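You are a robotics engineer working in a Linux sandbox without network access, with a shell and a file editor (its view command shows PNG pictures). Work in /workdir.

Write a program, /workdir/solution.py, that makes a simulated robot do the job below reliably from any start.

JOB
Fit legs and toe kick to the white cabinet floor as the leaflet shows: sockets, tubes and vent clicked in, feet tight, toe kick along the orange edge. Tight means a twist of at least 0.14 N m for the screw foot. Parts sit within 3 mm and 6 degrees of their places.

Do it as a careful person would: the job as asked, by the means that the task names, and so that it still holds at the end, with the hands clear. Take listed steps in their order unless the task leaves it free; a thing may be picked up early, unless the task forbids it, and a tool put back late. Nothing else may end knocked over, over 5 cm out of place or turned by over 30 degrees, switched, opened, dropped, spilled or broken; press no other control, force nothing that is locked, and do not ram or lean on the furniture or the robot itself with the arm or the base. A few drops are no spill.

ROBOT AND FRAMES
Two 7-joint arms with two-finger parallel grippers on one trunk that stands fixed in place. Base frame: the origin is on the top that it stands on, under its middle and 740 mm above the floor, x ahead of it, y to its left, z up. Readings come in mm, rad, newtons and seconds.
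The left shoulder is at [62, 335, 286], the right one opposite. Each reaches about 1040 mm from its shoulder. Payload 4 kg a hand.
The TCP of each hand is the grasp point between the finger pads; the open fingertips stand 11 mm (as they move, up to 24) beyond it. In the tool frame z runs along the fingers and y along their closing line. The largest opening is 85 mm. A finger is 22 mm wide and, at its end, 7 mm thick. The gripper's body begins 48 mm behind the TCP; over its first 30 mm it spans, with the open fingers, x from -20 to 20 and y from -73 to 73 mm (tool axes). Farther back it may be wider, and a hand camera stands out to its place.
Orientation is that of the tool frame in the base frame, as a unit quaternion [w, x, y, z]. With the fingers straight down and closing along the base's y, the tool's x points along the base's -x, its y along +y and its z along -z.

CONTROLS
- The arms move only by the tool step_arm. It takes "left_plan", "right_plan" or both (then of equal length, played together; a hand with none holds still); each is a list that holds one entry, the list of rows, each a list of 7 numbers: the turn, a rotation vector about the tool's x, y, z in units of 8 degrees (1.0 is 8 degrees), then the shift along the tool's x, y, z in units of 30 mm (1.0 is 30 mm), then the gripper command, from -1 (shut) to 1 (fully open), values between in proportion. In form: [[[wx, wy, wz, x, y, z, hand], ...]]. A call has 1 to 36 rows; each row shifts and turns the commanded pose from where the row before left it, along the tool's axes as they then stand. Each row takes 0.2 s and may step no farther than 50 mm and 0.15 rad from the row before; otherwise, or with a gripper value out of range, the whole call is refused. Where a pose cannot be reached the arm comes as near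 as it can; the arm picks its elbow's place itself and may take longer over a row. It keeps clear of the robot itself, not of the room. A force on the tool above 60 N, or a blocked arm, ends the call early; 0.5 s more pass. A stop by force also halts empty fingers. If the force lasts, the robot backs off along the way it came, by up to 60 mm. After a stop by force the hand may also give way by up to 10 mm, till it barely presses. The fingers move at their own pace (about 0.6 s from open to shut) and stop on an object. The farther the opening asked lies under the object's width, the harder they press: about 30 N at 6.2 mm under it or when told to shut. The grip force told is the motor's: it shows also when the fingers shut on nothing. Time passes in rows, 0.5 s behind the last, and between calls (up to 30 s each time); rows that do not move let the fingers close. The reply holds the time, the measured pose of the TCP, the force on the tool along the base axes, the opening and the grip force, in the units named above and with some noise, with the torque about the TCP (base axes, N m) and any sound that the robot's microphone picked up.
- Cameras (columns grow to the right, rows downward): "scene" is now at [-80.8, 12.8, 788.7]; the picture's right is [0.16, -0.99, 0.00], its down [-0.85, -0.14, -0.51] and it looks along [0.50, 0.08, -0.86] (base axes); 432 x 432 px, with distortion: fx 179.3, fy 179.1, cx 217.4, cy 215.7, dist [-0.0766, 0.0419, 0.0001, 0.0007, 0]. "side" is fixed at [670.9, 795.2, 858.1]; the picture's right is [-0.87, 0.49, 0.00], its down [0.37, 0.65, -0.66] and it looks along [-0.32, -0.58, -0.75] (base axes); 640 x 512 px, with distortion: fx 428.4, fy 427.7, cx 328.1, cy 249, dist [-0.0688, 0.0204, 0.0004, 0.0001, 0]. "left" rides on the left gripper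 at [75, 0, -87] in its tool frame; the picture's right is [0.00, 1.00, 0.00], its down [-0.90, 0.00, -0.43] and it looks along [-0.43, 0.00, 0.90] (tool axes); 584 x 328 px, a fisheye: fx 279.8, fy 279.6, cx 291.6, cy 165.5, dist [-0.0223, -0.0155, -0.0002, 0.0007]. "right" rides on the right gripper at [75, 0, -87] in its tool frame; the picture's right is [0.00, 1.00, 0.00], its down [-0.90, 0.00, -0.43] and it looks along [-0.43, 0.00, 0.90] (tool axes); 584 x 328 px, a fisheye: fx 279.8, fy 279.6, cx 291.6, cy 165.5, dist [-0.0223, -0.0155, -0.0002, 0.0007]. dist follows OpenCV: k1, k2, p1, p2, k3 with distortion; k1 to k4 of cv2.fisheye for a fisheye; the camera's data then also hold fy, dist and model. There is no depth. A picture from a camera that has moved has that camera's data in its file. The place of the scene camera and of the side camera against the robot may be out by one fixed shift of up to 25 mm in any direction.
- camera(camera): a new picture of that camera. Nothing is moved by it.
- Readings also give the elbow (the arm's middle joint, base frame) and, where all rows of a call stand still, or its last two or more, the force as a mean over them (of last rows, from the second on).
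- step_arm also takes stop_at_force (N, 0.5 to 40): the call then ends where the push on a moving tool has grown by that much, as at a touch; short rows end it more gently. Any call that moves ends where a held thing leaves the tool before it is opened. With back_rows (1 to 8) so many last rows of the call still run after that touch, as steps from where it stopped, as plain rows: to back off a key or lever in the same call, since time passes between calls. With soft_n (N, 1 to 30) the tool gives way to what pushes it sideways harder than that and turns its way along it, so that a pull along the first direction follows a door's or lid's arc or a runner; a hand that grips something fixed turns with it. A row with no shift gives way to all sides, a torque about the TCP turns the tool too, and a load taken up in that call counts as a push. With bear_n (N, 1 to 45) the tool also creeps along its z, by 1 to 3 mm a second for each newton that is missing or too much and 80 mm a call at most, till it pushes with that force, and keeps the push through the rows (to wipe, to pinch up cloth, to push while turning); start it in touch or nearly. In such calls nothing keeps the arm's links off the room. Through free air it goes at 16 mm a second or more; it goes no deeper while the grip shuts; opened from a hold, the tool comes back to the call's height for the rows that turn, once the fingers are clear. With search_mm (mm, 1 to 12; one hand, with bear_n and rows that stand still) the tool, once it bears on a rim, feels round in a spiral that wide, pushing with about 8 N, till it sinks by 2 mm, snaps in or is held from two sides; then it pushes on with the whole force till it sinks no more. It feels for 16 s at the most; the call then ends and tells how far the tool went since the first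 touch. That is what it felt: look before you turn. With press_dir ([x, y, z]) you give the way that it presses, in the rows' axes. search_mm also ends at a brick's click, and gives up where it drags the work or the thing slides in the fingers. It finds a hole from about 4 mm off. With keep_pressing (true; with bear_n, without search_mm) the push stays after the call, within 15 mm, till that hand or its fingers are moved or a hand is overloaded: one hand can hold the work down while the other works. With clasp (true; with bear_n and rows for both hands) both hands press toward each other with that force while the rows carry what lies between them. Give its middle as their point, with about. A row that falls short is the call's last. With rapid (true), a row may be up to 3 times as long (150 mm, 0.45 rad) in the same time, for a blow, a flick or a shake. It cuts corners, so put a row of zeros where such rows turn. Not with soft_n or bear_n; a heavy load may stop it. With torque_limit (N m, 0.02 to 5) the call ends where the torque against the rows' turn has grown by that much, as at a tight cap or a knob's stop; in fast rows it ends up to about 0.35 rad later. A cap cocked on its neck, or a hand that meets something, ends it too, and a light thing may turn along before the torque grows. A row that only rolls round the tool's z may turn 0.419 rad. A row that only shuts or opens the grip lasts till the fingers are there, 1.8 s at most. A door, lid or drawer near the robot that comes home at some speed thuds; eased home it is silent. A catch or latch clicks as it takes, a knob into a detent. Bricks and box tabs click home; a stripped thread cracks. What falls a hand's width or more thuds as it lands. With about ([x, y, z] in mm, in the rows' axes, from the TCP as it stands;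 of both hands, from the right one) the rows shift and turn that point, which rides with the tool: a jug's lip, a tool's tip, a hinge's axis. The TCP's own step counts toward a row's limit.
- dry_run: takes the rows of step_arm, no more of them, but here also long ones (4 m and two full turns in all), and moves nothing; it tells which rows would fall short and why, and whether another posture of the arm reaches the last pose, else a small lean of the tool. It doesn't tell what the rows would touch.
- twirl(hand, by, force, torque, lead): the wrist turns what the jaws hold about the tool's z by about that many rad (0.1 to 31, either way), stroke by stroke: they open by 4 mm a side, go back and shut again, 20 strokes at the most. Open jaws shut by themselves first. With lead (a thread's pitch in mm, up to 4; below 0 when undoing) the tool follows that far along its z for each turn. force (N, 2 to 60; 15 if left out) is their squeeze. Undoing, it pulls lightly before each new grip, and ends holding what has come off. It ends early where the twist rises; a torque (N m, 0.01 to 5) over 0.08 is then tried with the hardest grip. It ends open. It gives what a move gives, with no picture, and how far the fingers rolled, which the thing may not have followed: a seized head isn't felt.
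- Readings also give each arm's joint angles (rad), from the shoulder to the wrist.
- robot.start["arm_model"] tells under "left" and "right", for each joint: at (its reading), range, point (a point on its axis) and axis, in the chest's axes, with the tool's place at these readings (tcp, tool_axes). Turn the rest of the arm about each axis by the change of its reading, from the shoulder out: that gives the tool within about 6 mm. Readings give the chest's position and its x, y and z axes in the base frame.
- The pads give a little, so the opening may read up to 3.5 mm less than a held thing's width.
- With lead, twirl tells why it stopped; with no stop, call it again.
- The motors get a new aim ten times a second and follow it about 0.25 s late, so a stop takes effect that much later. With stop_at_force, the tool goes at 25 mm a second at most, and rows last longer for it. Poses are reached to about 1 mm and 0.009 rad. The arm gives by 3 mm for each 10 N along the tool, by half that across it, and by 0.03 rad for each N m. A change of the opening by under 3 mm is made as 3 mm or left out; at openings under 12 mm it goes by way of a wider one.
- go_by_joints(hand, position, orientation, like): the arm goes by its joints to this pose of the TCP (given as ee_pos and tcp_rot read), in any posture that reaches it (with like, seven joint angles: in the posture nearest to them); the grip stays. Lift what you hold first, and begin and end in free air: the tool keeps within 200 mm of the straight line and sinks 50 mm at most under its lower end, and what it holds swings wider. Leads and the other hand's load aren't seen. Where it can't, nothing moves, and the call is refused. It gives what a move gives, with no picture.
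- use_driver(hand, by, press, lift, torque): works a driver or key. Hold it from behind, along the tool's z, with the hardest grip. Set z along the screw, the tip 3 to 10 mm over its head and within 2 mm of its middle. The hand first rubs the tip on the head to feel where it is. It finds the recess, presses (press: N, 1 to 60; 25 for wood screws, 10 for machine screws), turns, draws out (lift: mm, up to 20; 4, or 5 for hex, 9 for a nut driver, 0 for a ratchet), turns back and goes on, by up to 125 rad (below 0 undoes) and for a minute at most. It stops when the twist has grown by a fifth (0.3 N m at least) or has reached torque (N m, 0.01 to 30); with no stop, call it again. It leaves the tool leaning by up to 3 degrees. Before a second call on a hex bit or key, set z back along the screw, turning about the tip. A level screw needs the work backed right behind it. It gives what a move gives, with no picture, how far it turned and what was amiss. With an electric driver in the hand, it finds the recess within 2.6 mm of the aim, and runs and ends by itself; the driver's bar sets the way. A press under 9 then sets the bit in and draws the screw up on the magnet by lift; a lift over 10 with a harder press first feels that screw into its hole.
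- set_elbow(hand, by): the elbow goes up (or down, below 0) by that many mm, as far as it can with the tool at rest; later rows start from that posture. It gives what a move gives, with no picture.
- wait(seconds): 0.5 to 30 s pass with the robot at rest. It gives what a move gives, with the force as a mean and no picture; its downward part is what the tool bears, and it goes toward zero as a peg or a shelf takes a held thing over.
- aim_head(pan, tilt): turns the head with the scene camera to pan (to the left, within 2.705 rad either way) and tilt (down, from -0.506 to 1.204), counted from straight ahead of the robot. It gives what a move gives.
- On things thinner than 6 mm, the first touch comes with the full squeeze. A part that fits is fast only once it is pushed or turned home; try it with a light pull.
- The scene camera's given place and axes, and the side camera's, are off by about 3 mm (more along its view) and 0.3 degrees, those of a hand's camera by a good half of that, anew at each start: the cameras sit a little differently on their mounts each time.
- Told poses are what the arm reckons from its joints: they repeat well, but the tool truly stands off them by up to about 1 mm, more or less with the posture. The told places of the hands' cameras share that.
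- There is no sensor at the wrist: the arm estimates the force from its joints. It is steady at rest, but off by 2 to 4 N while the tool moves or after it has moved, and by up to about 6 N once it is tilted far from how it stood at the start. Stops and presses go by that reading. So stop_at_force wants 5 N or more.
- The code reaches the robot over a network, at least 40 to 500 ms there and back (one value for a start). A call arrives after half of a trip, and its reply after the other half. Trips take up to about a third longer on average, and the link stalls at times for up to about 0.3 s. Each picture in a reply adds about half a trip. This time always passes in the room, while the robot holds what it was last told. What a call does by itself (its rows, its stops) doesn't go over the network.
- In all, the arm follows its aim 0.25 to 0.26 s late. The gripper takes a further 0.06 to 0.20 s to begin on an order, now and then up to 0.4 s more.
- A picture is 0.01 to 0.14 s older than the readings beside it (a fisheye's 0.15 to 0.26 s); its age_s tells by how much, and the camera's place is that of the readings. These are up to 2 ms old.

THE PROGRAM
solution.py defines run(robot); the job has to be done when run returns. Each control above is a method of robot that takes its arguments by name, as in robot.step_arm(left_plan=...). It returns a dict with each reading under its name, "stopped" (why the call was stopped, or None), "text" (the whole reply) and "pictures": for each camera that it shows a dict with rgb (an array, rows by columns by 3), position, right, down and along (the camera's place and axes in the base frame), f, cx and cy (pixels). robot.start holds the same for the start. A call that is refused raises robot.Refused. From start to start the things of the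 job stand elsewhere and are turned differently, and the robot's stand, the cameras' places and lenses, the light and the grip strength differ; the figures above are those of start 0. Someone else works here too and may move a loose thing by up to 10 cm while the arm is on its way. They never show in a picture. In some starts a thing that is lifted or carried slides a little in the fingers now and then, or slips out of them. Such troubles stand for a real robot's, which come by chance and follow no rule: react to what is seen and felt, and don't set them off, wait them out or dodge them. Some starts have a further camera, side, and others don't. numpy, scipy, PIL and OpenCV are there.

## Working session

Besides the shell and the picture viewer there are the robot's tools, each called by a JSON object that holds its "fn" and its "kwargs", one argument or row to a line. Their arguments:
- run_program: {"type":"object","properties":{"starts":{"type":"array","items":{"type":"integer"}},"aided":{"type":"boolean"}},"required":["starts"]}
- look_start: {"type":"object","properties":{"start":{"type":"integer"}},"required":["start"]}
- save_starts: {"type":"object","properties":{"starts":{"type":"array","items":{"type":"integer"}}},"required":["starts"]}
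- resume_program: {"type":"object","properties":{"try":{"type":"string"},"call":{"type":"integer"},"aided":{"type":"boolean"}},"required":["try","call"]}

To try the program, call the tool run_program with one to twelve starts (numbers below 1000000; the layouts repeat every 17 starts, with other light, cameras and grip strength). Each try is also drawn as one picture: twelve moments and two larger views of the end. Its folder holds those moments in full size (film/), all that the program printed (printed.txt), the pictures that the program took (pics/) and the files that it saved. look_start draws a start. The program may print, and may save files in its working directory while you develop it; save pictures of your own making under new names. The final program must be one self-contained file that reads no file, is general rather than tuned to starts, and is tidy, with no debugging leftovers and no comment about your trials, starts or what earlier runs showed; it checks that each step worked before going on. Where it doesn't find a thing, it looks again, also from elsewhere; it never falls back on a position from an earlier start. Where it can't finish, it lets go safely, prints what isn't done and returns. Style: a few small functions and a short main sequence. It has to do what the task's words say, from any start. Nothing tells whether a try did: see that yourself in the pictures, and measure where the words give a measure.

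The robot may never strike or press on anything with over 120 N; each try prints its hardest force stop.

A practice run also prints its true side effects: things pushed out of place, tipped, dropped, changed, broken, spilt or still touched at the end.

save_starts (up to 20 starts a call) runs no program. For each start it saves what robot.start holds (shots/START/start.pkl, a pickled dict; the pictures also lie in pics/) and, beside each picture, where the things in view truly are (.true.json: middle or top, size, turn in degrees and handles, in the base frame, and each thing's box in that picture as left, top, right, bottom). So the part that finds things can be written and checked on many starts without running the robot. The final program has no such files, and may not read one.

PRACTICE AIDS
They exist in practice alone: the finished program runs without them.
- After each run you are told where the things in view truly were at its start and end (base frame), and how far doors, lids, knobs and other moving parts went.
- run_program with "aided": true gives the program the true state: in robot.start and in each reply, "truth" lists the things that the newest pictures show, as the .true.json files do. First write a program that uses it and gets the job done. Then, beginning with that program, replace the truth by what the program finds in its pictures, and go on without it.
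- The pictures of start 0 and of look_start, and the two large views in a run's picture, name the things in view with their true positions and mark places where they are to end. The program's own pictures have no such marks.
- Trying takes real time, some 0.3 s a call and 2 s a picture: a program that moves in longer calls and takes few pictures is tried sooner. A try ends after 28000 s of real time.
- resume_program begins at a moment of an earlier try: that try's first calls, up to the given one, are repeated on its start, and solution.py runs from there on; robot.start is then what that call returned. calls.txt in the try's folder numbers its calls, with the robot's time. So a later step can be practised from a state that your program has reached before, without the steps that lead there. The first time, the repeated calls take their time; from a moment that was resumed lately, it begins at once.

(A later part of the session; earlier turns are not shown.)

```bash
cd /workdir && ls runs/034_start142 runs/034_start142/film | head -50; tail -c 1500 runs/034_start142/log.txt; cat src/x_log.py src/x_plain.py
```

```text
runs/034_start142:
calls.txt
cams.pk
film
film.png
log.txt
pics
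printed.txt
solution.py
state_109.pk
state_134.pk
state_146.pk
state_165.pk
state_177.pk
state_188.pk
state_197.pk
state_209.pk
state_219.pk
state_231.pk
state_282.pk
state_294.pk
state_303.pk
state_312.pk
state_322.pk
state_339.pk
state_352.pk
state_362.pk
state_372.pk
state_383.pk
state_408.pk
state_418.pk
state_429.pk
state_439.pk
state_451.pk
state_463.pk
state_475.pk
state_485.pk
state_496.pk
state_506.pk
state_520.pk
state_530.pk
state_543.pk
state_552.pk
state_56.pk
state_564.pk
state_577.pk
state_589.pk
state_599.pk
state_623.pk
state_634.pk
t0 
  . fit_resting 0.67 d(-0.6,-0.7,-0.0) cabinet floor(323.5,20.7,9.0) yaw-1.3 up1.00 T(0.5,-0.3,0.0) y-92.0 t0 
690 2019 step r (226.6,38.1,158.3) F(-1,-4,1) w11.9 stop=9 
691 2022 step r (227.1,37.7,149.9) F(-1,-3,2) w11.9 stop=6 
692 2023 step r (225.8,42.9,149.3) F(0,-4,1) w11.9 stop=9 
693 2026 step r (226.0,40.4,146.8) F(-0,-3,0) w11.9 stop=6 
  . hover vent(225.6,26.5,123.4) yaw178.2 up1.00
694 2030 step r (226.4,37.9,115.4) F(1,-1,2) w11.9 stop=9 stopp:row 18 (right): F
695 2032 step r (226.5,38.6,113.9) F(-1,-4,22) w11.9 bear=22 heard:snap
  . gap snap_in (0.1,1.5,-0.2) clicks 1
696 2034 step r (226.4,38.7,114.0) F(0,-2,1) w22.0  
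697 2037 step r (226.0,37.3,174.9) F(-0,-3,1) w22.0  
699 cam right
  . gap after vent(226.1,23.2,90.7) yaw-1.4 up1.00
700 2044 go_b r (180.4,24.2,234.4) F(-0,-1,1) w22.0  
702 cam right
  . fit_resting 0.43 d(-0.0,0.4,-0.0) cabinet floor(323.6,21.2,9.0) yaw-1.7 up1.00 T(0.6,0.2,0.0) y-92.0 t0 
  . fit_resting 0.43 d(-0.0,0.4,-0.0) cabinet floor(323.6,21.2,9.0) yaw-1.7 up1.00 T(0.6,0.2,0.0) y-92.0 t0 
  . fit_resting 0.51 d(0.5,0.2,-0.0) cabinet floor(324.1,21.4,9.0) yaw-1.7 up1.00 T(1.1,0.4,0.0) y-92.0 t0 
  . measure_board gap measured (-98.3,0.5,21.7)  clip(-69.4,123.7,32.0) y0 t0  clip(-68.6,-126.5,32.0) y0 t0 board(-98.1,0.6,66.0) y0 t0 [6s]
  . gap PRINT All parts are fitted.
703 2052 go_b r (397.5,-325.1,285.8) F(-0,-1,1) w22.0  
704 2056 go_b r (179.5,-603.3,339.9) F(1,-1,0) w22.0 dq(0.2,-0.0,0.2,0.0,0.0,0.0,-0.0)  
  . state 704

# ---- DEV LOGGING
import pickle,time,sys,zlib,base64,traceback
_F=open('log.txt','w'); _N=[0]; _J=[None]; _TR={}
def L(*a): _F.write(" ".join(map(str,a))+"\n"); _F.flush()
def V(a,n=1): return '('+','.join('%.*f'%(n,x) for x in a)+')'
def PD(T): return V(T[:3,3])+V(np.degrees(turn_of(T)))
_KN={'cabinet floor':PANEL,'leg socket':SOCKET,'toe kick clip':CLIP,'leg tube':TUBE,'screw foot':FOOT,'toe kick board':BOARD,'air vent':VENT}
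_call=Robot.call
def _c(s,control,**a):
    _N[0]+=1; t=time.time()
    try: r=getattr(s.controls,control)(**a)
    except s.controls.Refused as e: L(_N[0],control,'REFUSED',e,V(a.get('like',[]),2)); raise Refusal(str(e))
    s.reading={**s.reading,**r}; s.clicks+=any(w in str(r.get('heard')) for w in('snap','click'))
    h=a.get('hand') or a.get('camera') or ('left' if 'left_plan' in a else 'right' if 'right_plan' in a else _J[0].hand); R=s.reading
    ex={k:v for k,v in r.items() if not k.startswith(('left_','right_','chest','head','stopped_','stopped ')) and k not in('text','pictures','time_s','truth') and v is not None and 'joints allow' not in k}
    for k in [k for k in ex if k.startswith('stopp') and k!='stopped']: ex.pop(k)
    if 'stopped' in ex: ex['stopped']=ex['stopped'].replace('the force on the tool changed by as much as was asked','F').split('; the commanded')[0].replace('stopped in ','').replace(' hand)',')')
    o={k:v for k,v in a.items() if k not in('left_plan','right_plan','hand','camera','position','orientation','like','seconds','press_dir')}
    if control=='camera':
        _TR['t']=r.get('truth') or []; _TR['n']=_N[0]; L(_N[0],'cam',h)
        _TR.setdefault('cams',{})[_N[0]]={k:v for k,v in R.items() if k not in('pictures','text','arm_model')}
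    elif control!='wait' or set(ex)-{'stops'}: L(_N[0],'%.0f'%R['time_s'],control[:4],h[0],V(R[h+'_ee_pos']),'F'+V(R[h+'_ft_force'],0),'w%.1f'%R[h+'_width']+(' dq'+V(R[h+'_joint angles']-np.array(a['like']),1) if 'like' in a and abs(R[h+'_joint angles']-np.array(a['like'])).max()>0.15 else ''),' '.join('%s=%s'%(k[:4],v) for k,v in o.items()),' '.join('%s:%s'%(k[:5],v) for k,v in ex.items())[:330])
    return r['stopped']
Robot.call=_c
def truth_near(kind,p):
    c=[(norm(np.array(t['centre'])-p),t) for t in _TR.get('t',[]) if _KN.get(t['name']) is kind]
    if not c: return ''
    d,t=min(c,key=lambda x:x[0]); return ' T%s y%s t%s'%(V(p-t['centre']),t['yaw'],t['tilt']) if d<40 else ''
def desc(t): return '%s%s yaw%.1f up%.2f'%(t.kind.name,V(t.middle),np.degrees(np.arctan2(t.pose[1,0],t.pose[0,0])),t.pose[2,2])+truth_near(t.kind,t.middle)
def wrap(o,n,f):
    g=getattr(o,n) if not isinstance(o,dict) else o[n]
    def w(*a,**k):
        t=time.time(); r=g(*a,**k); m=f(r,*a,**k)
        if m: L('  .',n,m,'[%.0fs]'%(time.time()-t) if time.time()-t>3 else '')
        return r
    setattr(o,n,w) if not isinstance(o,dict) else o.__setitem__(n,w)
G=globals()
wrap(G,'fit_held',lambda r,v,k,tool,hold,sp:'%.2f d%s %s'%(r[1],PD(inv(r[0])@hold),desc(Thing(k,tool@inv(r[0])))))
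wrap(G,'chamfer_evidence',lambda r,*a:'%.1f'%r)
wrap(G,'peg_turn',lambda r,*a:'%.1f'%r)
wrap(G,'fit_resting',lambda r,vs,t,*a:sys._getframe(2).f_code.co_name not in('find','seek_panel','likely_poses') and '%.2f d%s %s'%(r[1],V((r[0]-t.pose)[:3,3]),desc(Thing(PANEL if t.kind.name==PANEL.name else t.kind,r[0]))))
wrap(G,'calibrate',lambda r,vs,p:'%d %s L%s R%s'%(len(vs),PD(r[0]),PD(r[1]['left']),PD(r[1]['right'])))
wrap(Search,'find',lambda r,s,k,*a:k.name+' '+' '.join('%.2f(%d,%d,%d)'%(m,*t.middle[:2],round(10*t.pose[2,2])) for m,t in r[:7]))
wrap(Workplace,'ranked',lambda r,s,f,loss=None:loss and 'gap INSPECT '+' '.join('%.2f(%d,%d,%d,u%.2f)'%(m,*t.middle,t.pose[2,2]) for m,t in r[:1]+[e for e in r if not alike(e[1],r[0][1])][:1])+' '+desc(r[0][1]))
wrap(G,'unseen',lambda r,*a:sys._getframe(2).f_code.co_name=='check_hold' and r[0]>0.1 and 'gap BARE %.2f'%r[0])
wrap(Workplace,'take_stock',lambda r,s,v:'; '.join('%s%s'%(t.kind.name[:4],V(t.middle,0)) for t in s.loose))
wrap(Fitter,'choose',lambda r,s,k:'%.1f %s %s fit=%s w%.0f toolz%s hold%s'%(r.cost,r.hand,desc(r.thing),r.may_fit if r.drag is None else 'DRAG%s'%r.drag,r.width,V((r.thing.pose@r.hold)[:3,2],2),V(r.hold[:3,3],0)))
wrap(Fitter,'destination',lambda r,s:'%s final=%s q%s'%(desc(Thing(s.grasp.thing.kind,r[0])),r[2],V(r[1])))
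_ti=Trouble.__init__
def _t(s,*a): _ti(s,*a); L('  !! TROUBLE',*a)
Trouble.__init__=_t
_KS=[PANEL,SOCKET,CLIP,TUBE,FOOT,BOARD,VENT]
def snapshot(j):
    th=lambda t:(_KS.index(t.kind),t.pose,t.sure,t.belief,t.drags)
    S={k:v for k,v in vars(j).items() if k not in('robot','loose','fitted','grasp','fixed','doubted','examined')}
    S.update(loose=[th(t) for t in j.loose],fitted=[(_KS.index(k),p) for k,p in j.fitted],grasp=j.grasp and tuple(j.grasp._replace(thing=th(j.grasp.thing))),opening=dict(j.robot.opening),start={k:v for k,v in _TR['start'].items() if k!='pictures'},n=_N[0])
    open('state_%d.pk'%_N[0],'wb').write(zlib.compress(pickle.dumps(S))); L('  . state',_N[0])
def restore(robot,blob):
    S=pickle.loads(zlib.decompress(base64.b64decode(blob))); now=robot.start
    if 'corrections' in S:
        M=np.eye(4); M[:3,:3]=Rotation.from_matrix(np.array([[0,1,0],[-0.9034,0,-0.4288],[-0.4288,0,0.9034]]).T).as_matrix(); M=shifted(frame(pitch=-0.09)@M,75.07,0,-87.28)
        S['mounts']={h:M@c for h,c in S.pop('corrections').items()}
    class C:
        start=S.pop('start')
    j=Fitter(C); j.robot.controls=robot; j.robot.reading={**C.start,**now}; j.robot.opening=S.pop('opening'); _N[0]=S.pop('n'); _TR['start']=C.start
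    th=lambda t:Thing(_KS[t[0]],*t[1:])
    vars(j).update(S); j.loose=[th(t) for t in j.loose]; j.fitted=[(_KS[k],p) for k,p in j.fitted]
    if j.grasp: j.grasp=Grasp(*j.grasp); j.grasp=j.grasp._replace(thing=th(j.grasp.thing))
    _J[0]=j; return j
_fi=Fitter.__init__
def _f(s,c): _fi(s,c); _J[0]=s; _TR['start']=c.start
Fitter.__init__=_f
for _n in ('pick','put'):
    def _mk(g):
        def w(s,*a,**k): snapshot(s); return g(s,*a,**k)
        return w
    setattr(Fitter,_n,_mk(getattr(Fitter,_n)))
def finish(): pickle.dump(_TR.get('cams'),open('cams.pk','wb'))

def _after(name):
    g=getattr(Fitter,name)
    def w(s,pose,depth):
        c=s.robot.clicks; L('  . hover',desc(Thing(s.grasp.thing.kind,s.held_pose())))
        try: return g(s,pose,depth)
        finally:
            if s.grasp: L('  . gap',name,V(s.held_pose()[:3,3]-pose[:3,3]),'clicks',s.robot.clicks-c)
    setattr(Fitter,name,w)
for _n in ('snap_in','slip_on','screw_in'): _after(_n)
def rel():
    T=_TR.get('t',[]); P=[t for t in T if t['name']=='cabinet floor']
    if not P: return ''
    P=P[0]; F=frame(*P['centre'][:2],0,P['yaw']+90); out=[]
    if F[:3,0]@_J[0].panel[:3,0]<0: F=F@frame(yaw=180)
    for t in T:
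        if _KN.get(t['name'],VENT if 'vent' in t['name'] else None) in (CLIP,BOARD,VENT):
            out.append('%s%s y%.0f t%s'%(t['name'][-5:],V(apply(inv(F),np.array([t['centre']]))[0]),(t['yaw']-P['yaw']+90)%180-90,t['tilt']))
    return ' '.join(out)
_lg=Fitter.let_go
def _lg2(s,w):
    _lg(s,w); s.look(s.hand)
    if s.fitted: t=s.fitted_things()[-1]; L('  . gap after',desc(t))
Fitter.let_go=_lg2
wrap(Fitter,'measure_board',lambda r,s:'gap measured %s %s'%(V(dict(s.fitted)[BOARD][:3,3]),rel()))
def print(*a):
    L('  . gap PRINT',*a)
    if sys.exc_info()[0] and not issubclass(sys.exc_info()[0],(Trouble,Defeat)): L('Error',traceback.format_exc()[-900:])
_run=run
def run(robot):
    if BLOB:
        j=restore(robot,BLOB); Workplace.get_bearings=lambda s:True; G['Fitter']=lambda r:j
    try: _run(robot); snapshot(_J[0])
    except Exception: L('Error',traceback.format_exc()[-600:])
    finish()
```

```bash
cd /workdir && cat src/a_geom.py src/b_parts.py
```

```text
"""Fit sockets, clips, tubes, feet, toe kick and vent to the cabinet floor.

Lengths are in mm, poses are 4x4 matrices in the base frame, and angles given to frame() are in degrees.
"""
from collections import namedtuple
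from contextlib import suppress
from copy import copy
from dataclasses import dataclass, field
from functools import cached_property, lru_cache, partial
from itertools import product

import cv2
import numpy as np
from numpy.linalg import inv, norm
from scipy.spatial.distance import cdist
from scipy.spatial.transform import Rotation

HANDS = ("left", "right")


class Trouble(Exception):
    """A step did not work out, and may be tried again."""


class Refusal(Trouble):
    """The robot would not take a call."""


class Defeat(Exception):
    """The job cannot be finished."""


MISHAPS = Trouble, ValueError, cv2.error    # the last two come of a view that shows too little


# ---------------------------------------------------------------- frames

def frame(x=0.0, y=0.0, z=0.0, yaw=0.0, pitch=0.0, roll=0.0):
    pose = np.eye(4)
    pose[:3, :3] = Rotation.from_euler("ZYX", [yaw, pitch, roll], degrees=True).as_matrix()
    pose[:3, 3] = x, y, z
    return pose


def apply(pose, points):
    """Carry points (n, 3) by one pose or by a stack of poses."""
    return points @ pose[..., :3, :3].swapaxes(-1, -2) + pose[..., None, :3, 3]


def shifted(pose, x=0.0, y=0.0, z=0.0):
    moved = pose.copy()
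    moved[..., :3, 3] += x, y, z
    return moved


def turn_of(pose):
    return Rotation.from_matrix(pose[..., :3, :3]).as_rotvec()


def unit(vectors):
    return vectors / np.maximum(norm(vectors, axis=-1, keepdims=True), 1e-9)


def lattice(*axes):
    return np.stack(np.meshgrid(*axes, indexing="ij"), -1)


# ---------------------------------------------------------------- solids

HOLLOW, DARK, LIGHT, METAL, WHITE, ROBOT = range(1, 7)


class Box(namedtuple("Box", "low high shade")):
    def edges(self, spacing, eye=None):
        """Points along the edges, and the edges' directions."""
        points, ways = [], []
        for axis in range(3):
            ticks = [[a, b] for a, b in zip(self.low, self.high)]
            count = int(np.ceil((self.high[axis] - self.low[axis]) / spacing))
            ticks[axis] = np.linspace(*ticks[axis], 2 * count + 1)[1::2]
            points.append(lattice(*ticks).reshape(-1, 3))
            ways.append(np.tile(np.eye(3)[axis], (4 * count, 1)))
        return np.vstack(points), np.vstack(ways)

    def skin(self, spacing):
        ticks = [np.linspace(a, b, int(np.ceil((b - a) / spacing)) + 1) for a, b in zip(self.low, self.high)]
        points = lattice(*ticks).reshape(-1, 3)
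        return points[((points == self.low) | (points == self.high)).any(1)]

    def moved(self, pose):
        """The box at a pose that keeps its faces square to the axes."""
        return Box(*np.sort(apply(pose, np.array([self.low, self.high])), axis=0), self.shade)

    def entry(self, eye, rays):
        """How far each ray goes before it meets the box."""
        a, b = (self.low - eye) / rays, (self.high - eye) / rays
        near, far = np.minimum(a, b).max(-1), np.maximum(a, b).min(-1)
        return np.where((near < far) & (far > 0), near, np.inf)


class Round(namedtuple("Round", "radius bore low high shade x y", defaults=(0.0, 0.0))):
    """A cylinder along z; hollow if the radius of its bore is above zero."""

    def edges(self, spacing, eye=None):
        """Points along the rims and the two outlines seen from the eye, and their directions."""
        points, ways = [], []
        for radius, z in product({self.radius, self.bore} - {0}, (self.low, self.high)):
            angles = np.linspace(0, 2 * np.pi, max(12, int(2 * np.pi * radius / spacing)), endpoint=False)
            points.append(np.c_[radius * np.cos(angles), radius * np.sin(angles), 0 * angles + z])
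            ways.append(np.c_[-np.sin(angles), np.cos(angles), 0 * angles])
        if eye is not None:
            x, y = eye[0] - self.x, eye[1] - self.y
            half = np.arccos(min(1.0, self.radius / (np.hypot(x, y) + 1e-9)))
            heights = np.arange(self.low + spacing / 2, self.high, spacing)
            for angle in np.arctan2(y, x) + np.array([-half, half]):
                points.append(lattice([self.radius * np.cos(angle)], [self.radius * np.sin(angle)], heights)[0, 0])
                ways.append(np.tile([0.0, 0.0, 1.0], (len(heights), 1)))
        return np.vstack(points) + [self.x, self.y, 0], np.vstack(ways)

    def skin(self, spacing):
        angles = np.linspace(0, 2 * np.pi, 4 * int(np.ceil(1.6 * self.radius / spacing)), endpoint=False)
        heights = np.linspace(self.low, self.high, int(np.ceil((self.high - self.low) / spacing)) + 1)
        angles, heights = lattice(angles, heights).reshape(-1, 2).T
        return np.c_[self.x + self.radius * np.cos(angles), self.y + self.radius * np.sin(angles), heights]

    def moved(self, pose):
        """The cylinder at a pose that keeps it upright."""
        x, y, z = apply(pose, np.array([[self.x, self.y, 0]]))[0]
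        return self._replace(low=self.low + z, high=self.high + z, x=x, y=y)

    def entry(self, eye, rays):
        """How far each ray goes before it meets the cylinder."""
        offset, flat = eye[:2] - (self.x, self.y), rays[..., :2]
        square = (flat ** 2).sum(-1)
        middle = -(flat @ offset) / square
        miss = offset @ offset - middle ** 2 * square
        outer, inner = (np.sqrt(np.maximum(r * r - miss, 0) / square) for r in (self.radius, self.bore))
        a, b = (self.low - eye[2]) / rays[..., 2], (self.high - eye[2]) / rays[..., 2]
        near, far = np.maximum(np.minimum(a, b), middle - outer), np.minimum(np.maximum(a, b), middle + outer)
        near = np.where(abs(near - middle) < inner, middle + inner, near)
        return np.where((near < far) & (far > 0), near, np.inf)


def box(xs, ys, zs, shade):
    return Box(*np.sort(np.array([xs, ys, zs], float)).T, shade)


# ---------------------------------------------------------------- the gripper

PALM = box((-20, 20), (-40, 40), (-50, -39), ROBOT)     # the room that a held part has to leave between the links


def tip_reach(width):
    """How far the fingertips stand beyond the TCP at this opening."""
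    return 24 - 13 * (min(width, 85) / 85) ** 2.7


def finger_solids(width):
    tip, half = tip_reach(width), width / 2
    solids = []
    for side in (-1, 1):
        solids += [box((-11, 11), (side * half, side * (half + 7.5)), (tip - 38, tip), ROBOT),
                   box((-13, 13), (side * (half + 5), side * (half + 15)), (tip - 50, tip - 18), ROBOT),
                   box((-19, 19), (side * half, side * (half + 31)), (-50, tip - 42), ROBOT)]
    return solids


def body_solids(width):
    """The links behind the fingers, which fold in as these close, and the housing with the camera."""
    half = min(73, width / 2 + 48)
    return [box((-20, 20), (-half, half), (-100, -48), ROBOT), box((-20, 20), (-73, 73), (-100, width / 4 - 69), ROBOT),
            box((-58, 66), (-40, 40), (-125, -79), ROBOT), box((64, 101), (-28, 28), (-118, -80), ROBOT),
            box((-46, 82), (-46, 46), (-185, -125), ROBOT)]


def grown(solid, margin):
    return Box(solid.low - margin, solid.high + margin, solid.shade)


@lru_cache(None)
def gripper_points(width, margin=0.0):
    """Points on the gripper in the tool frame; the body always has some room round it."""
    fingers = [grown(solid, margin).skin(6 if i % 3 == 0 else 14) for i, solid in enumerate(finger_solids(width))]
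    return np.vstack(fingers + [grown(solid, 5 + margin).skin(24) for solid in body_solids(width)])


# ---------------------------------------------------------------- the parts

USUAL, RARE, SHAKY = range(3)


@dataclass(eq=False)
class Kind:
    """A sort of part, drawn as it stands when fitted, with z up and its lowest point at z = 0."""
    name: str
    solids: list
    leans: list                                 # (pitch, roll, rarity) of each way that it can rest
    symmetry: int = 1                           # equal looks in a full turn about z; 0 for a round part
    pinches: list = field(default_factory=list)

    @cached_property
    def points(self):
        return np.vstack([solid.skin(5) for solid in self.solids])

    @cached_property
    def middle(self):
        return (self.points.min(0) + self.points.max(0)) / 2

    @cached_property
    def radius(self):
        return norm(self.points - self.middle, axis=1).max()

    @cached_property
    def rests(self):
        """Its resting poses on the plane z = 0, with its middle over the origin."""
        rests = [frame(pitch=pitch, roll=roll) @ frame(*-self.middle) for pitch, roll, _ in self.leans]
        return [shifted(rest, z=-apply(rest, self.points)[:, 2].min()) for rest in rests]

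    def yaws(self, rest, step):
        """The headings that look different in this resting pose."""
        if abs(rest[2, 2]) < 0.99:
            return np.arange(0, 360, step)
        return np.arange(0, 360 / self.symmetry, step) if self.symmetry else [0]

    @cached_property
    def grasps(self):
        """Tool poses in the part's frame, with the width and cost of each; only the part's looks tell them apart."""
        found = []
        for (origin, width, cost), tilt, side in product(self.pinches, range(-180, 180, 15), (0, 180)):
            if not self.symmetry and (side or tilt and abs(origin[2, 1]) > 0.99):
                continue
            solids = finger_solids(width + 1.5) + body_solids(width) + [PALM]
            for depth in (9, 6.5, 4, 1.5):
                pose = origin @ frame(yaw=side) @ frame(pitch=tilt) @ frame(z=depth - tip_reach(width))
                points = apply(inv(pose), self.points)
                if not any(((points > s.low - [1, 0, 1]) & (points < s.high + [1, 0, 1])).all(1).any() for s in solids):
                    found.append((pose, width, cost + (9 - depth) / 12))
        return tuple(map(np.array, zip(*found)))

    def cast(self, eye, rays):
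        """The depth and shade that rays from the eye meet, all in the part's frame."""
        depths = np.array([solid.entry(eye, rays + 1e-9) for solid in self.solids])
        depth = depths.min(0)
        return depth, np.where(depth < np.inf, np.array([solid.shade for solid in self.solids])[depths.argmin(0)], 0)


@dataclass(eq=False)
class Thing:
    kind: Kind
    pose: np.ndarray
    sure: int = 0           # 1 if it was set down here, 2 if it has been looked at from several sides
    belief: float = 0.0     # for the vent: how much speaks for its being the way up that the pose has it
    drags: int = 0

    @property
    def middle(self):
        return apply(self.pose, self.kind.middle[None])[0]

    @property
    def points(self):
        return apply(self.pose, self.kind.points)


Pinch = namedtuple("Pinch", "pose width cost")      # the pose has its origin between the pads, y along their line


def pinch(z, width, cost=0.0, y=0.0, yaw=0.0, roll=0.0):
    return Pinch(frame(0, y, z, yaw) @ frame(pitch=180) @ frame(roll=roll), width, cost)


SIGNS = list(product((-1, 1), repeat=2))
LEGS = [(59.0 * x, 125.0 * y) for x, y in SIGNS]    # the cabinet floor's x runs from its orange edge to its back
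PEGS = [(13.5 * x, 13.5 * y) for x, y in SIGNS]
PANEL_TOP = 18.0
BOARD_LINE = -97.6      # the x of the toe kick's place

PANEL = Kind("cabinet floor", [box((-113, 113), (-180, 180), (0, PANEL_TOP), WHITE)]
             + [Round(3.7, 0, 17, PANEL_TOP + 0.01, HOLLOW, x + a, y + b) for x, y in LEGS for a, b in PEGS],
             [(0, 0, USUAL)], 2)
PANEL_FACE = box((-113, 113), (-180, 180), (PANEL_TOP, PANEL_TOP), WHITE).skin(30)
SOCKET = Kind("socket", [Round(24.9, 0, 11, 19.5, DARK), Round(21.2, 17.3, 19.5, 37, DARK),
                         Round(17.3, 0, 19.5, 36.9, HOLLOW)] + [Round(3.1, 0, 0, 11, DARK, *peg) for peg in PEGS],
              [(0, 0, USUAL), (102, 0, RARE), (53, 0, SHAKY), (180, 0, RARE)], 0,
              [pinch(30, 42), pinch(15.5, 49, 2)])
CLIP = Kind("clip", [Round(29.3, 25, 0, 13.8, LIGHT), box((28.6, 31.4), (-13, 13), (0, 28), LIGHT),
                     box((31.4, 45.5), (-13, 13), (0, 3.7), LIGHT), box((45.5, 48.3), (-13, 13), (0, 22), LIGHT),
                     box((47.2, 50.4), (-13, 13), (22, 28), LIGHT)],
            [(0, 0, USUAL), (194, 0, RARE), (84.5, 0, RARE), (20, 90, SHAKY), (20, -90, SHAKY)], 1,
            [pinch(9, 58.5, abs(yaw) / 150, yaw=yaw) for yaw in range(-45, 46, 15)])
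TUBE = Kind("tube", [Round(15.4, 0, 0, 63, DARK), Round(15.7, 11.5, 63, 75, LIGHT), Round(11.5, 0, 63, 74.9, HOLLOW)],
            [(0, 0, USUAL), (90, 0, USUAL), (180, 0, RARE)], 0,
            [pinch(46, 31), pinch(58, 31, 0.3), pinch(68, 31, 0.8), pinch(30, 31, 0.5), pinch(9, 31, 1.2),
             pinch(37.5, 75, 0.5, roll=90)])
FOOT = Kind("foot", [Round(9.2, 0, 0, 32, DARK), Round(25.3, 0, 32, 42.5, DARK), Round(19.3, 0, 42.5, 43.4, LIGHT)],
            [(0, 0, USUAL), (63, 0, RARE), (90, 0, SHAKY), (180, 0, RARE)], 0,
            [pinch(37.5, 50.5), pinch(14, 18.4, 0.5)])
BOARD = Kind("toe kick", [box((-6, 6), (-175, 175), (0, 50), DARK)]
             + [box((-6, 6), (54.5 * y, 175 * y), (50, 88), DARK) for y in (-1, 1)], [(0, 0, USUAL)], 2,
             [pinch(38, 12, yaw=90)])
VENT = Kind("vent", [box((-6, 6), (-54.5, 54.5), (0, 38), METAL)]
            + [box((6.5 * x, 9.5 * x), (48 * y, 60.5 * y), (0, 38), METAL) for x, y in SIGNS],
            [(0, 0, USUAL), (90, 0, USUAL), (0, 90, RARE), (180, 0, RARE)], 2,
            [pinch(22, 12, abs(y) / 30, y, 90) for y in (-30, 0, 30)]
            + [pinch(19, 38, 0.3, y, 90, 90) for y in (-30, 0, 30)])

VENT_CORE = Kind("vent without its chamfers", VENT.solids[:1] + [
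    Box(lip.low + [0, 0, 3.2], lip.high - [0, 0, 3.2], METAL) for lip in VENT.solids[1:]], [])
# The ends of lines on a lip of the vent, and whether there is an edge with (1) or without (-1) a chamfer at its foot.
CHAMFER_LINES = [((8.2, 60.5, 0.3), (7.1, 60.5, 2.2), 1), ((8.3, 55, 0), (8.3, 60, 0), 1),
                 ((6.5, 55, 3.2), (6.5, 60, 3.2), 1),
                 ((6.5, 60.5, 0.3), (6.5, 60.5, 2.2), -1), ((6.5, 55, 0), (6.5, 60, 0), -1)]
```

```bash
cd /workdir && cat src/h_job.py
```

```text
# ---------------------------------------------------------------- the job

Grasp = namedtuple("Grasp", "cost thing hand hold width posture may_fit turn_seen drag", defaults=[False, False, None])
SEATS = {SOCKET: 7.0, CLIP: 18.0, TUBE: 24.5, FOOT: 71.3, BOARD: 21.7, VENT: 71.7}     # the height of each when fitted
DEPTHS = {SOCKET: 11.0, CLIP: 8.5, TUBE: 19.5, FOOT: 28.2, BOARD: 24.3, VENT: 38.0}    # how deep it then sits
PLAY = {BOARD: (1, 1.5, 0.5), VENT: (2, 3, 0.7)}     # how far these may sit off their holds: along, deep and turned
PITCH, THREAD, TIGHT = 3.0, 18.5, 0.22      # a foot's lead in mm, its turn to the stop in rad, and the twist in N m


class Fitter(Workplace):
    """Carries the parts to their places, setting them down in between where one grasp will not do."""

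    def __init__(self, controls):
        super().__init__(controls)
        self.grasp = None       # by which a part is held
        self.hand = HANDS[0]    # the one at work
        self.aim = np.eye(4)    # the tool pose last gone for
        self.handle = None      # the tool pose at which the part fitted last was let go, and the arm's posture over it
        self.shunned = []       # tool poses that have brought trouble
        self.slides = 0         # how often the toe kick has been slid toward the middle

    def cloud(self, hand):
        """Points round the gripper and on what it holds, in the tool frame."""
        if self.grasp is None or hand != self.hand:
            return super().cloud(hand)
        return np.vstack([super().cloud(hand), apply(inv(self.grasp.hold), self.grasp.thing.kind.points[::3])])

    def look(self, hand):
        view = super().look(hand)
        if self.grasp and hand == self.hand:
            view.hide(apply(self.held_pose(), self.grasp.thing.kind.points))
        return view

    def free_places(self, kind):
        if kind is CLIP:
            places = [frame(x, y, SEATS[kind], 180) for x, y in LEGS if x < 0]
        elif kind is BOARD:
            places = [frame(BOARD_LINE - 0.7, 0, SEATS[kind])]      # the clips' mouths flare outward
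        elif kind is VENT:
            places = [frame(*dict(self.fitted).get(BOARD, np.eye(4))[:2, 3], SEATS[kind])]
        else:
            places = [frame(x, y, SEATS[kind]) for x, y in LEGS]
        return [place for place in places
                if not any(k is kind and norm((pose - place)[:2, 3]) < 100 for k, pose in self.fitted)]

    def stopovers(self, kind, relief):
        """Resting poses on free ground, if possible within reach of both arms, and what speaks against each."""
        cells, spots = Relief.cells(), []
        near, far = np.sort([norm(cells - arm.shoulder[:2], axis=-1) for arm in self.robot.arms.values()], axis=0)
        room = Relief.CELL * cv2.distanceTransform((relief.heights == 0).astype(np.uint8), cv2.DIST_L2, 5) - kind.radius
        merits = np.where((room > 20) & (near > 260), room - 2 * (far - 680).clip(0), -np.inf)
        if relief.height(self.panel[:2, 3] + (kind.radius + 10) * np.array(SIGNS + [(0, 0)])).max() < PANEL_TOP + 1:
            spots.append((*self.panel[:2, 3], PANEL_TOP))
        while len(spots) < 3 and np.isfinite(merits.max()):
            spot = cells[np.unravel_index(merits.argmax(), merits.shape)]
            spots.append((*spot, 0))
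            merits[norm(cells - spot, axis=-1) < 150] = -np.inf
        rests = [(rest, rarity) for rest, (_, _, rarity) in zip(kind.rests, kind.leans) if rarity != SHAKY]
        ways = [(frame(*spot, yaw) @ rest, 0.8 * rarity)
                for spot, (rest, rarity) in product(spots, rests) for yaw in kind.yaws(rest, 45)]
        return [pose for pose, _ in ways], np.array([cost for _, cost in ways])

    def outlook(self, kind, relief, with_stopovers):
        """Poses to take the part to, the cost that is left from each, and that left from each grasp of each hand."""
        places = [self.panel @ place for place in self.free_places(kind)]
        stops, drawbacks = self.stopovers(kind, relief) if with_stopovers else ([], np.zeros(0))
        holds, widths, grasp_costs = kind.grasps
        costs = {hand: found.costs.min(2) for hand, found in options(kind, places + stops, relief, self.arms()).items()}
        for table in costs.values():
            table[:len(places), ~may_fit_with(kind, holds, widths)] = np.inf
        left = np.r_[np.zeros(len(places)), np.full(len(stops), np.inf)]
        for _ in range(4):
            onward = {hand: grasp_costs + (table + left[:, None]).min(0) for hand, table in costs.items()}
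            again = np.min([(costs[hand] + onward[hand]).min(1) for hand in HANDS], axis=0)
            left[len(places):] = 1.8 + drawbacks + again[len(places):]
        return places + stops, left, onward

    def efforts(self, found, hand):
        """The costs of these options, with the way to them and the trouble that they have brought."""
        costs = found.costs + 0.08 * abs(found.postures - self.robot.angles(hand)).max(-1) + 0.4 * (hand != self.hand)
        for tool in self.shunned:
            costs += 1.5 * (abs((found.tools - tool)[..., :3, :] / [0.3, 0.3, 0.3, 10]).max((-1, -2)) < 1)
        return costs

    def go_over(self, tool, posture):
        self.aim = tool
        self.travel(self.hand, posture)
        return self.look(self.hand)

    def best_grasp(self, thing, with_stopovers):
        relief, kind = self.relief(thing), thing.kind
        onward, grasps = self.outlook(kind, relief, with_stopovers)[2], []
        holds, widths, _ = kind.grasps
        for hand, found in options(kind, [thing.pose], relief, self.arms()).items():
            costs = self.efforts(found, hand)[0] + onward[hand][:, None]
            i, spin = np.unravel_index(costs.argmin(), costs.shape)
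            grasps.append(Grasp(costs[i, spin], thing, hand, inv(thing.pose) @ found.tools[0, i, spin], widths[i],
                                found.postures[0, i, spin], may_fit_with(kind, holds, widths)[i]))
        return min(grasps, key=lambda grasp: grasp.cost)

    def shifts_to_grasp(self, thing, relief):
        """Free ways along the ground to where the part can be grasped, best first, each with the cost that is left."""
        kind, shifts = thing.kind, lattice(*2 * [np.arange(-150.0, 151, 10)]).reshape(-1, 2)
        core = kind.middle + (kind.points[::5] - kind.middle) * (1 - 6 / np.ptp(kind.points, axis=0))
        for share in np.linspace(0.1, 1, 10):
            shifts = shifts[relief.clearance(np.array([shifted(thing.pose, *share * way) for way in shifts]), core) > 0]
        shifts = np.vstack([(0, 0), shifts[::len(shifts) // 80 + 1]])
        onward, poses = self.outlook(kind, relief, True)[2], [shifted(thing.pose, *way) for way in shifts]
        costs = norm(shifts, axis=1) / 100 + np.min([(found.costs.min(2) + onward[hand]).min(1) for hand, found
                                                     in options(kind, poses, relief, self.arms()).items()], axis=0)
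        return [(shifts[i], costs[i]) for i in np.argsort(costs) if costs[i] < np.inf]

    def drags(self, thing):
        """Ways to slide a part that cannot be grasped where it lies, with the fingertips on its top."""
        relief, top = self.relief(thing), thing.points[:, 2].max()
        tools = np.array([frame(*thing.middle[:2], top, yaw, 180 + lean) @ frame(z=-tip_reach(0))
                          for yaw, lean in product(range(0, 360, 15), (0, -20, 20))])
        shifts = self.shifts_to_grasp(thing, relief)[:6]
        for (shift, left), (hand, (arm, neighbour)) in product(shifts, self.arms().items()):
            costs = left
            for share in np.linspace(1, 0, 6):
                postures, strain = postures_for(arm, shifted(tools, *share * shift), relief, neighbour)
                costs = costs + (strain + tool_costs(shifted(tools, *share * shift), np.zeros(len(tools)), relief)) / 6
            i = costs.argmin()
            if costs[i] < np.inf:
                yield Grasp(costs[i], thing, hand, inv(thing.pose) @ tools[i], 0, postures[i], drag=shift)

    def choose(self, kind):
        """The best grasp on any loose part of this kind."""
        things = [thing for thing in self.loose if thing.kind is kind]
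        if not things:
            raise Defeat(f"no {kind.name} is to be found")
        for with_stopovers in (False, True):
            best = min((self.best_grasp(thing, with_stopovers) for thing in things), key=lambda grasp: grasp.cost)
            if best.cost < (np.inf if with_stopovers else 3.0):
                return best
        drags = [drag for thing in things if kind is not BOARD and thing.drags < 3 for drag in self.drags(thing)]
        if drags:
            return min(drags, key=lambda drag: drag.cost)
        self.doubted += things
        self.loose = [thing for thing in self.loose if thing not in things]
        raise Trouble(f"no way to grasp a {kind.name}")

    def approach(self, kind):
        """Go over a loose part and look again. Returns the grasp, or None if the look calls for another plan."""
        for _ in range(3):
            if not any(thing.kind is kind for thing in self.loose):
                self.seek_everywhere(kind)
        grasp = self.choose(kind)
        thing, self.hand = grasp.thing, grasp.hand
        self.park(other(self.hand))
        self.robot.grip(self.hand, opening_for(grasp.width))
        planned = thing.pose
        if not self.confirm(self.go_over(planned @ grasp.hold, grasp.posture), thing):
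            return None
        change = inv(planned) @ thing.pose
        cost = tool_costs((thing.pose @ grasp.hold)[None], np.array([grasp.width]), self.relief(thing), -1)[0]
        return grasp if norm(change[:3, 3]) < 10 and norm(turn_of(change)) < 0.2 and cost < np.inf else None

    def confirm(self, view, thing):
        """Correct the thing's pose by this close view. If it or a part near it has gone, seek that and return False."""
        self.clutter[bare_cells([view], self.panel)] = 0
        view.scene = self.known(thing)
        pose, share = fit_resting([view], thing, (1.5, 1.5, 3) if thing.sure else (3, 3, 5))
        lost = self.missing(view)
        if share > (0.25 if thing.sure or thing.kind is BOARD else 0.5):
            thing.pose, lost = pose, [part for part in lost if part is not thing or share < 0.5]
        elif thing.sure < 2:
            lost.insert(0, thing)
        for part in lost[:1]:
            self.loose.remove(part)
            self.doubted.append(part)
            self.seek(view.hand, part.kind, part.middle)
        return not lost

    def drag(self, grasp):
        thing = grasp.thing
        thing.sure, thing.drags = 0, thing.drags + 1
        if self.robot.reach(self.hand, shifted(thing.pose @ grasp.hold, z=-8), 3, 6):
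            self.robot.press(self.hand, 7, grasp.drag)
            thing.pose = shifted(thing.pose, *grasp.drag)
        self.let_go(grasp.width)

    def pick(self, kind):
        """Take a loose part and lift it."""
        grasp = self.approach(kind)
        if grasp is None or grasp.drag is not None:
            return grasp and self.drag(grasp)
        robot, hand, tool = self.robot, self.hand, grasp.thing.pose @ grasp.hold
        robot.reach(hand, tool, 5, 12)
        miss = inv(tool) @ robot.pose(hand)
        if norm(miss[:3, 3]) < 3:
            robot.grip(hand, 0)
        if abs(robot.width(hand) - grasp.width) > 4:
            grasp.thing.sure = 0
            self.let_go(grasp.width)
            raise Trouble(f"the fingers did not get hold of the {kind.name}")
        self.loose.remove(grasp.thing)
        miss = inv(tool) @ robot.pose(hand)     # the pads centre and square the part along their closing line
        hold = grasp.hold @ frame(miss[0, 3], 0, miss[2, 3], pitch=np.degrees(turn_of(miss)[1]))
        self.grasp = grasp._replace(hold=hold)
        robot.move(hand, hover_over(robot.pose(hand)), 6)
        self.check_held()
        self.check_hold(self.look(hand), lifted=True)

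    def check_held(self):
        if self.robot.width(self.hand) < self.grasp.width - 6:
            raise Trouble(f"the {self.grasp.thing.kind.name} has slipped out")

    def check_hold(self, view, lifted=False):
        """Correct the hold by this view of the part. Returns False if it is not the hold that was reckoned with."""
        grasp, kind, view = self.grasp, self.grasp.thing.kind, view.close_up()
        if lifted or kind in (FOOT, BOARD, VENT):     # of the others, the parts behind them blur the outline
            (snug, share), (slid, slid_share) = (
                fit_held(view, kind, self.robot.pose(self.hand), grasp.hold, (0.5, *play, 2 if kind is CLIP else 0.01))
                for play in (PLAY.get(kind, (0.2, 0.2, 0.2)), (3, 5, 6)))
            has_slid = slid_share > share + (0.15 if kind is BOARD else 0.32)
            if has_slid or kind is VENT and grasp.may_fit and share < 0.35:
                self.grasp = grasp._replace(hold=slid, may_fit=kind is BOARD)
                return False
            if lifted or kind in PLAY:
                self.grasp = grasp._replace(hold=snug)
        if kind in (SOCKET, TUBE) and grasp.may_fit and unseen(view, Thing(kind, self.held_pose()))[0] > 0.13:
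            self.grasp = self.grasp._replace(may_fit=False)
            return False
        if kind is VENT:
            return self.weigh_vent(chamfer_evidence(view, self.held_pose()))
        return kind is not SOCKET or not grasp.may_fit or self.follow_pegs(view)

    def weigh_vent(self, evidence):
        """Add to what speaks for the held vent being the way up that its hold has it; returns whether it still is."""
        grasp, belief = self.grasp, min(self.grasp.thing.belief + evidence, 3)
        grasp.thing.belief = abs(belief)
        if belief < 0:
            hold = frame(z=38, roll=180) @ grasp.hold
            self.grasp = grasp._replace(hold=hold, may_fit=may_fit_with(VENT, hold[None], np.array([grasp.width]))[0])
        return belief >= 0

    def follow_pegs(self, view):
        """Correct the held socket's turn by the view, going halfway if it is near to the known one; returns that."""
        turn = peg_turn(view, self.robot.pose(self.hand), self.grasp.hold)
        near = abs(turn) < 6 and self.grasp.turn_seen
        self.grasp = self.grasp._replace(hold=frame(yaw=-turn / (1 + near)) @ self.grasp.hold, turn_seen=True)
        return near

    def destination(self):
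        """Where to take the held part: its pose there, the arm's posture over it, and whether that is its place."""
        grasp, relief = self.grasp, self.relief()
        kind, count = grasp.thing.kind, len(self.free_places(grasp.thing.kind))
        for with_stopovers in (False, True)[not grasp.may_fit:]:
            poses, left, _ = self.outlook(kind, relief, with_stopovers)
            found = options(kind, poses, relief, self.arms([self.hand]), grasp)[self.hand]
            costs = self.efforts(found, self.hand)[:, 0] + left[:, None]
            costs[:count] += 0 if grasp.may_fit else np.inf
            if kind is SOCKET:
                costs[:count, np.arange(24) % 6 > 0] = np.inf
            i, spin = np.unravel_index(costs.argmin(), costs.shape)
            if np.isfinite(costs[i, spin]):
                return found.tools[i, 0, spin] @ inv(grasp.hold), found.postures[i, 0, spin], i < count
        raise Trouble(f"no place to take the {kind.name} to")

    def put(self):
        """Take the held part to its place and fit it, or set it down for a better grasp."""
        robot, hand, kind = self.robot, self.hand, self.grasp.thing.kind
        pose, posture, final = self.destination()
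        view = self.go_over(pose @ self.grasp.hold, posture)
        self.check_held()
        if not self.check_hold(view):
            return
        if not final:
            if not robot.reach(hand, shifted(pose @ self.grasp.hold, z=15), 5, 8):
                robot.reach(hand, shifted(pose @ self.grasp.hold, z=-1), 2, 6)
            self.check_held()
            self.grasp.thing.pose, self.grasp.thing.sure = pose, 1
            self.loose.append(self.grasp.thing)
            return self.let_go(self.grasp.width)
        place = inv(self.panel) @ pose
        if self.follow_panel(view) > 10:
            return
        self.grasp = self.grasp._replace(may_fit=kind is BOARD)     # after a failure a small part is taken anew
        seat = {SOCKET: self.snap_in, CLIP: self.slip_on, TUBE: self.snap_in, FOOT: self.screw_in,
                BOARD: self.slip_on, VENT: self.thread_in}[kind]
        seat(self.panel @ place, DEPTHS[kind])
        self.fitted.append((kind, min(self.free_places(kind), key=lambda free: norm((free - place)[:2, 3]))))
        self.handle = robot.pose(hand), posture
        self.let_go(self.grasp.width)
        if kind is CLIP:
            self.check_clip()

    def check_clip(self):
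        """Look at the clip fitted last; if it is askew, it counts as a loose part again."""
        view, place = self.look(self.hand), self.fitted_things()[-1].pose
        fits = [fit_resting([view], Thing(CLIP, place @ frame(yaw=yaw)), (1.5, 1.5, 4)) for yaw in (0, -7, 7, -14, 14)]
        pose, share = max(fits, key=lambda entry: entry[1])
        if share > 0.33 and norm(turn_of(inv(place) @ pose)) > np.radians(3.5):
            self.fitted.pop()
            self.loose.append(Thing(CLIP, pose, sure=1))

    def held_pose(self):
        return self.robot.pose(self.hand) @ inv(self.grasp.hold)

    def gap(self, pose):
        """How far the held part is above this pose."""
        return self.held_pose()[2, 3] - pose[2, 3]

    def lower_into(self, pose, depth):
        """Lower the held part into its seat, feeling round about if it lands on the rim."""
        robot, hand = self.robot, self.hand
        goal = pose @ self.grasp.hold
        if self.gap(pose) < depth or not robot.reach(hand, shifted(goal, z=depth + 3), 5, 9):
            robot.reach(hand, shifted(goal, z=-2), 2, 9)
        for least, options in ((3, {}), (0.7 * depth, {"search_mm": 3})):
            self.check_held()
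            if self.gap(pose) > least:
                robot.press(hand, 12, **options)

    def snap_in(self, pose, depth):
        """Push the held part home till it clicks; between two attempts it may settle in the opened fingers."""
        robot, hand, clicks = self.robot, self.hand, self.robot.clicks
        self.lower_into(pose, depth)
        for force in (22, 32, 0, 22, 36):
            if robot.clicks > clicks:
                return
            if force:
                robot.press(hand, force)
            elif self.gap(pose) < 0.65 * depth:
                robot.grip(hand, self.grasp.width + 6)
                robot.grip(hand, 0)
                self.check_held()
            else:
                break
        if robot.clicks == clicks:
            if self.grasp.thing.kind is VENT and self.gap(pose) < 3:
                self.weigh_vent(-6)
            raise Trouble(f"the {self.grasp.thing.kind.name} did not click")

    def thread_in(self, pose, depth):
        """Dip a corner of the held vent into the notch, slide it to the notch's side, level it and push it home."""
        robot, hand, from_corner = self.robot, self.hand, frame(y=54.5) @ self.grasp.hold

        def enter(corners, before, after):
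            """The first of these places for the corner at which the vent goes from before to after unhindered."""
            for corner in corners:
                robot.reach(hand, corner @ before @ from_corner, 4, 9)
                goal = corner @ after @ from_corner
                if not robot.reach(hand, goal, 0.6, 6) and (robot.pose(hand) - goal)[2, 3] < 1.5:
                    return corner
            raise Trouble("the vent does not find its notch")

        dip = enter([pose @ frame(x, -51.5, depth - 6) for x in (0, 1.8, -1.8)], frame(z=9, roll=5), frame(roll=5))
        side = enter([dip @ frame(y=-5, yaw=yaw) for yaw in (0, 1, -1)], frame(roll=5), frame(y=-1))
        self.snap_in(side @ frame(0, 56.5, 6 - depth), depth)

    def slip_on(self, pose, depth):
        """Lower the held part to the bottom of a seat that it only rests in."""
        self.lower_into(pose, depth)
        if self.gap(pose) > min(0.6 * depth, 7):
            raise Trouble(f"the {self.grasp.thing.kind.name} does not go all the way down")

    def screw_in(self, pose, depth):
        """Put the held foot into its tube and turn it till it is tight."""
        self.lower_into(pose, depth)
        if self.gap(pose) > 0.7 * depth:
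            raise Trouble("the foot does not go into its tube")
        rolled = 0
        for _ in range(4):
            stopped = self.robot.call("twirl", hand=self.hand, by=24, force=20, torque=TIGHT, lead=PITCH)
            rolled += self.robot.reading["fingers rolled"]
            if stopped and "rose" in stopped and rolled > 0.75 * THREAD:
                return
        self.let_go(self.grasp.width)
        raise Defeat("a foot does not get tight")

    def measure_board(self):
        """Look at the fitted toe kick from above and note where it is; returns its x and y from its place."""
        self.park(other(self.hand))
        view = self.look_down(self.hand, self.panel @ frame(BOARD_LINE, 0, 340), tilt=-8)
        if view is None:
            raise Trouble("the toe kick cannot be looked at")
        self.follow_panel(view)
        view.scene = [thing for thing in self.fitted_things() if thing.kind in (CLIP, BOARD)]   # these have play
        self.panel = fit_resting([view], self.assembly((SOCKET, TUBE, FOOT)), (1, 1, 0.3))[0]
        view.scene, board = [], dict(self.fitted)[BOARD]
        shift = fit([view], BOARD, lambda _, values: self.panel @ shifted(board, *values), (2, 10))[0]
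        self.shift_board(*shift)
        return board[:2, 3] + shift - (BOARD_LINE, 0)

    def shift_board(self, x, y):
        self.fitted = [(kind, shifted(pose, x, y) if kind in (BOARD, VENT) else pose) for kind, pose in self.fitted]

    def centre_board(self):
        """Return whether the toe kick is at its place; if not, slide it there by the last hold on it or the vent."""
        robot, hand, (tool, posture) = self.robot, self.hand, self.handle
        offset = self.measure_board()
        if norm(offset) < min(1.4 + 0.2 * self.slides, 2.5):
            return True
        self.slides += 1
        self.travel(hand, posture)
        if not robot.reach(hand, tool, 5, 10):
            robot.grip(hand, 0)
            robot.nudge(hand, *self.panel[:2, :2] @ -offset, stride=1, stop_at_force=12)
            self.handle = robot.pose(hand), posture
            self.shift_board(*-offset)
        self.let_go(12)
        return False

    def let_go(self, width):
        robot, hand = self.robot, self.hand
        robot.grip(hand, opening_for(width))
        self.grasp = None
        robot.move(hand, hover_over(robot.pose(hand)), 10)
        room = self.relief().clearance(robot.pose(hand)[None], gripper_points(0))[0]
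        if room < 10:       # a tall part is still between the fingers
            robot.move(hand, hover_over(robot.pose(hand), min(20 - room, HOVER)), 10)

    def recover(self):
        """After a trouble: get the hand into free air, and look for the part if it has been dropped."""
        robot, hand = self.robot, self.hand
        room = self.relief().clearance(robot.pose(hand)[None], self.cloud(hand))[0]
        if room < 30:
            robot.nudge(hand, z=min(40 - room, 90), stride=5)
        if self.grasp and robot.width(hand) < self.grasp.width - 6:
            thing, place, self.grasp = self.grasp.thing, self.held_pose()[:3, 3], None
            seats = [self.panel @ seat for seat in self.free_places(thing.kind)]
            seated = [Thing(thing.kind, shifted(seat, z=share * DEPTHS[thing.kind]), belief=thing.belief)
                      for seat in seats if norm(seat[:2, 3] - place[:2]) < 25 for share in (1, 0.6, 0.2)]
            if not (seated and self.inspect(seated)):
                self.seek(hand, thing.kind, place)
        if not self.free_places(BOARD):
            self.measure_board()

    def advance(self, kind):
        """Take the next step with a part of this kind; returns whether all of the kind are fitted."""
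        if self.grasp:
            self.put()
        elif self.free_places(kind):
            self.pick(kind)
        return not self.free_places(kind)

    def persist(self, step, tries, failure):
        """Repeat the step till it tells that it is done, recovering from the troubles that it meets."""
        for _ in range(tries):
            try:
                if step():
                    return
            except MISHAPS as trouble:
                print(f"Trying again: {trouble}.")
                self.shunned.append(self.aim)
                with suppress(*MISHAPS):
                    self.recover()
        raise Defeat(failure)

    def withdraw(self):
        """Set down what is still held, and take both hands away."""
        if self.grasp:
            self.grasp = self.grasp._replace(may_fit=False)
            with suppress(*MISHAPS):
                self.put()
        if self.grasp:
            with suppress(Trouble):
                self.robot.nudge(self.hand, z=-self.robot.pose(self.hand)[2, 3], stride=5, stop_at_force=6)
                self.let_go(self.grasp.width)
        for hand in HANDS:
            with suppress(Trouble):
                self.park(hand)


def run(robot):
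    fitter = Fitter(robot)
    try:
        fitter.persist(fitter.get_bearings, 3, "the cabinet floor was not found")
        for kind in (SOCKET, CLIP, TUBE, FOOT, BOARD, VENT):
            fitter.persist(partial(fitter.advance, kind), 24 + 6 * COUNTS[kind], f"a {kind.name} could not be fitted")
            if kind in (BOARD, VENT):
                fitter.persist(fitter.centre_board, 8, "the toe kick does not stay in the middle")
        print("All parts are fitted.")
    except Defeat as defeat:
        left = [f"{kind.name} x{len(fitter.free_places(kind))}" for kind in COUNTS if fitter.free_places(kind)]
        print(f"Not finished: {defeat}. Not fitted: {', '.join(left) or 'nothing'}.")
    finally:
        fitter.withdraw()
```

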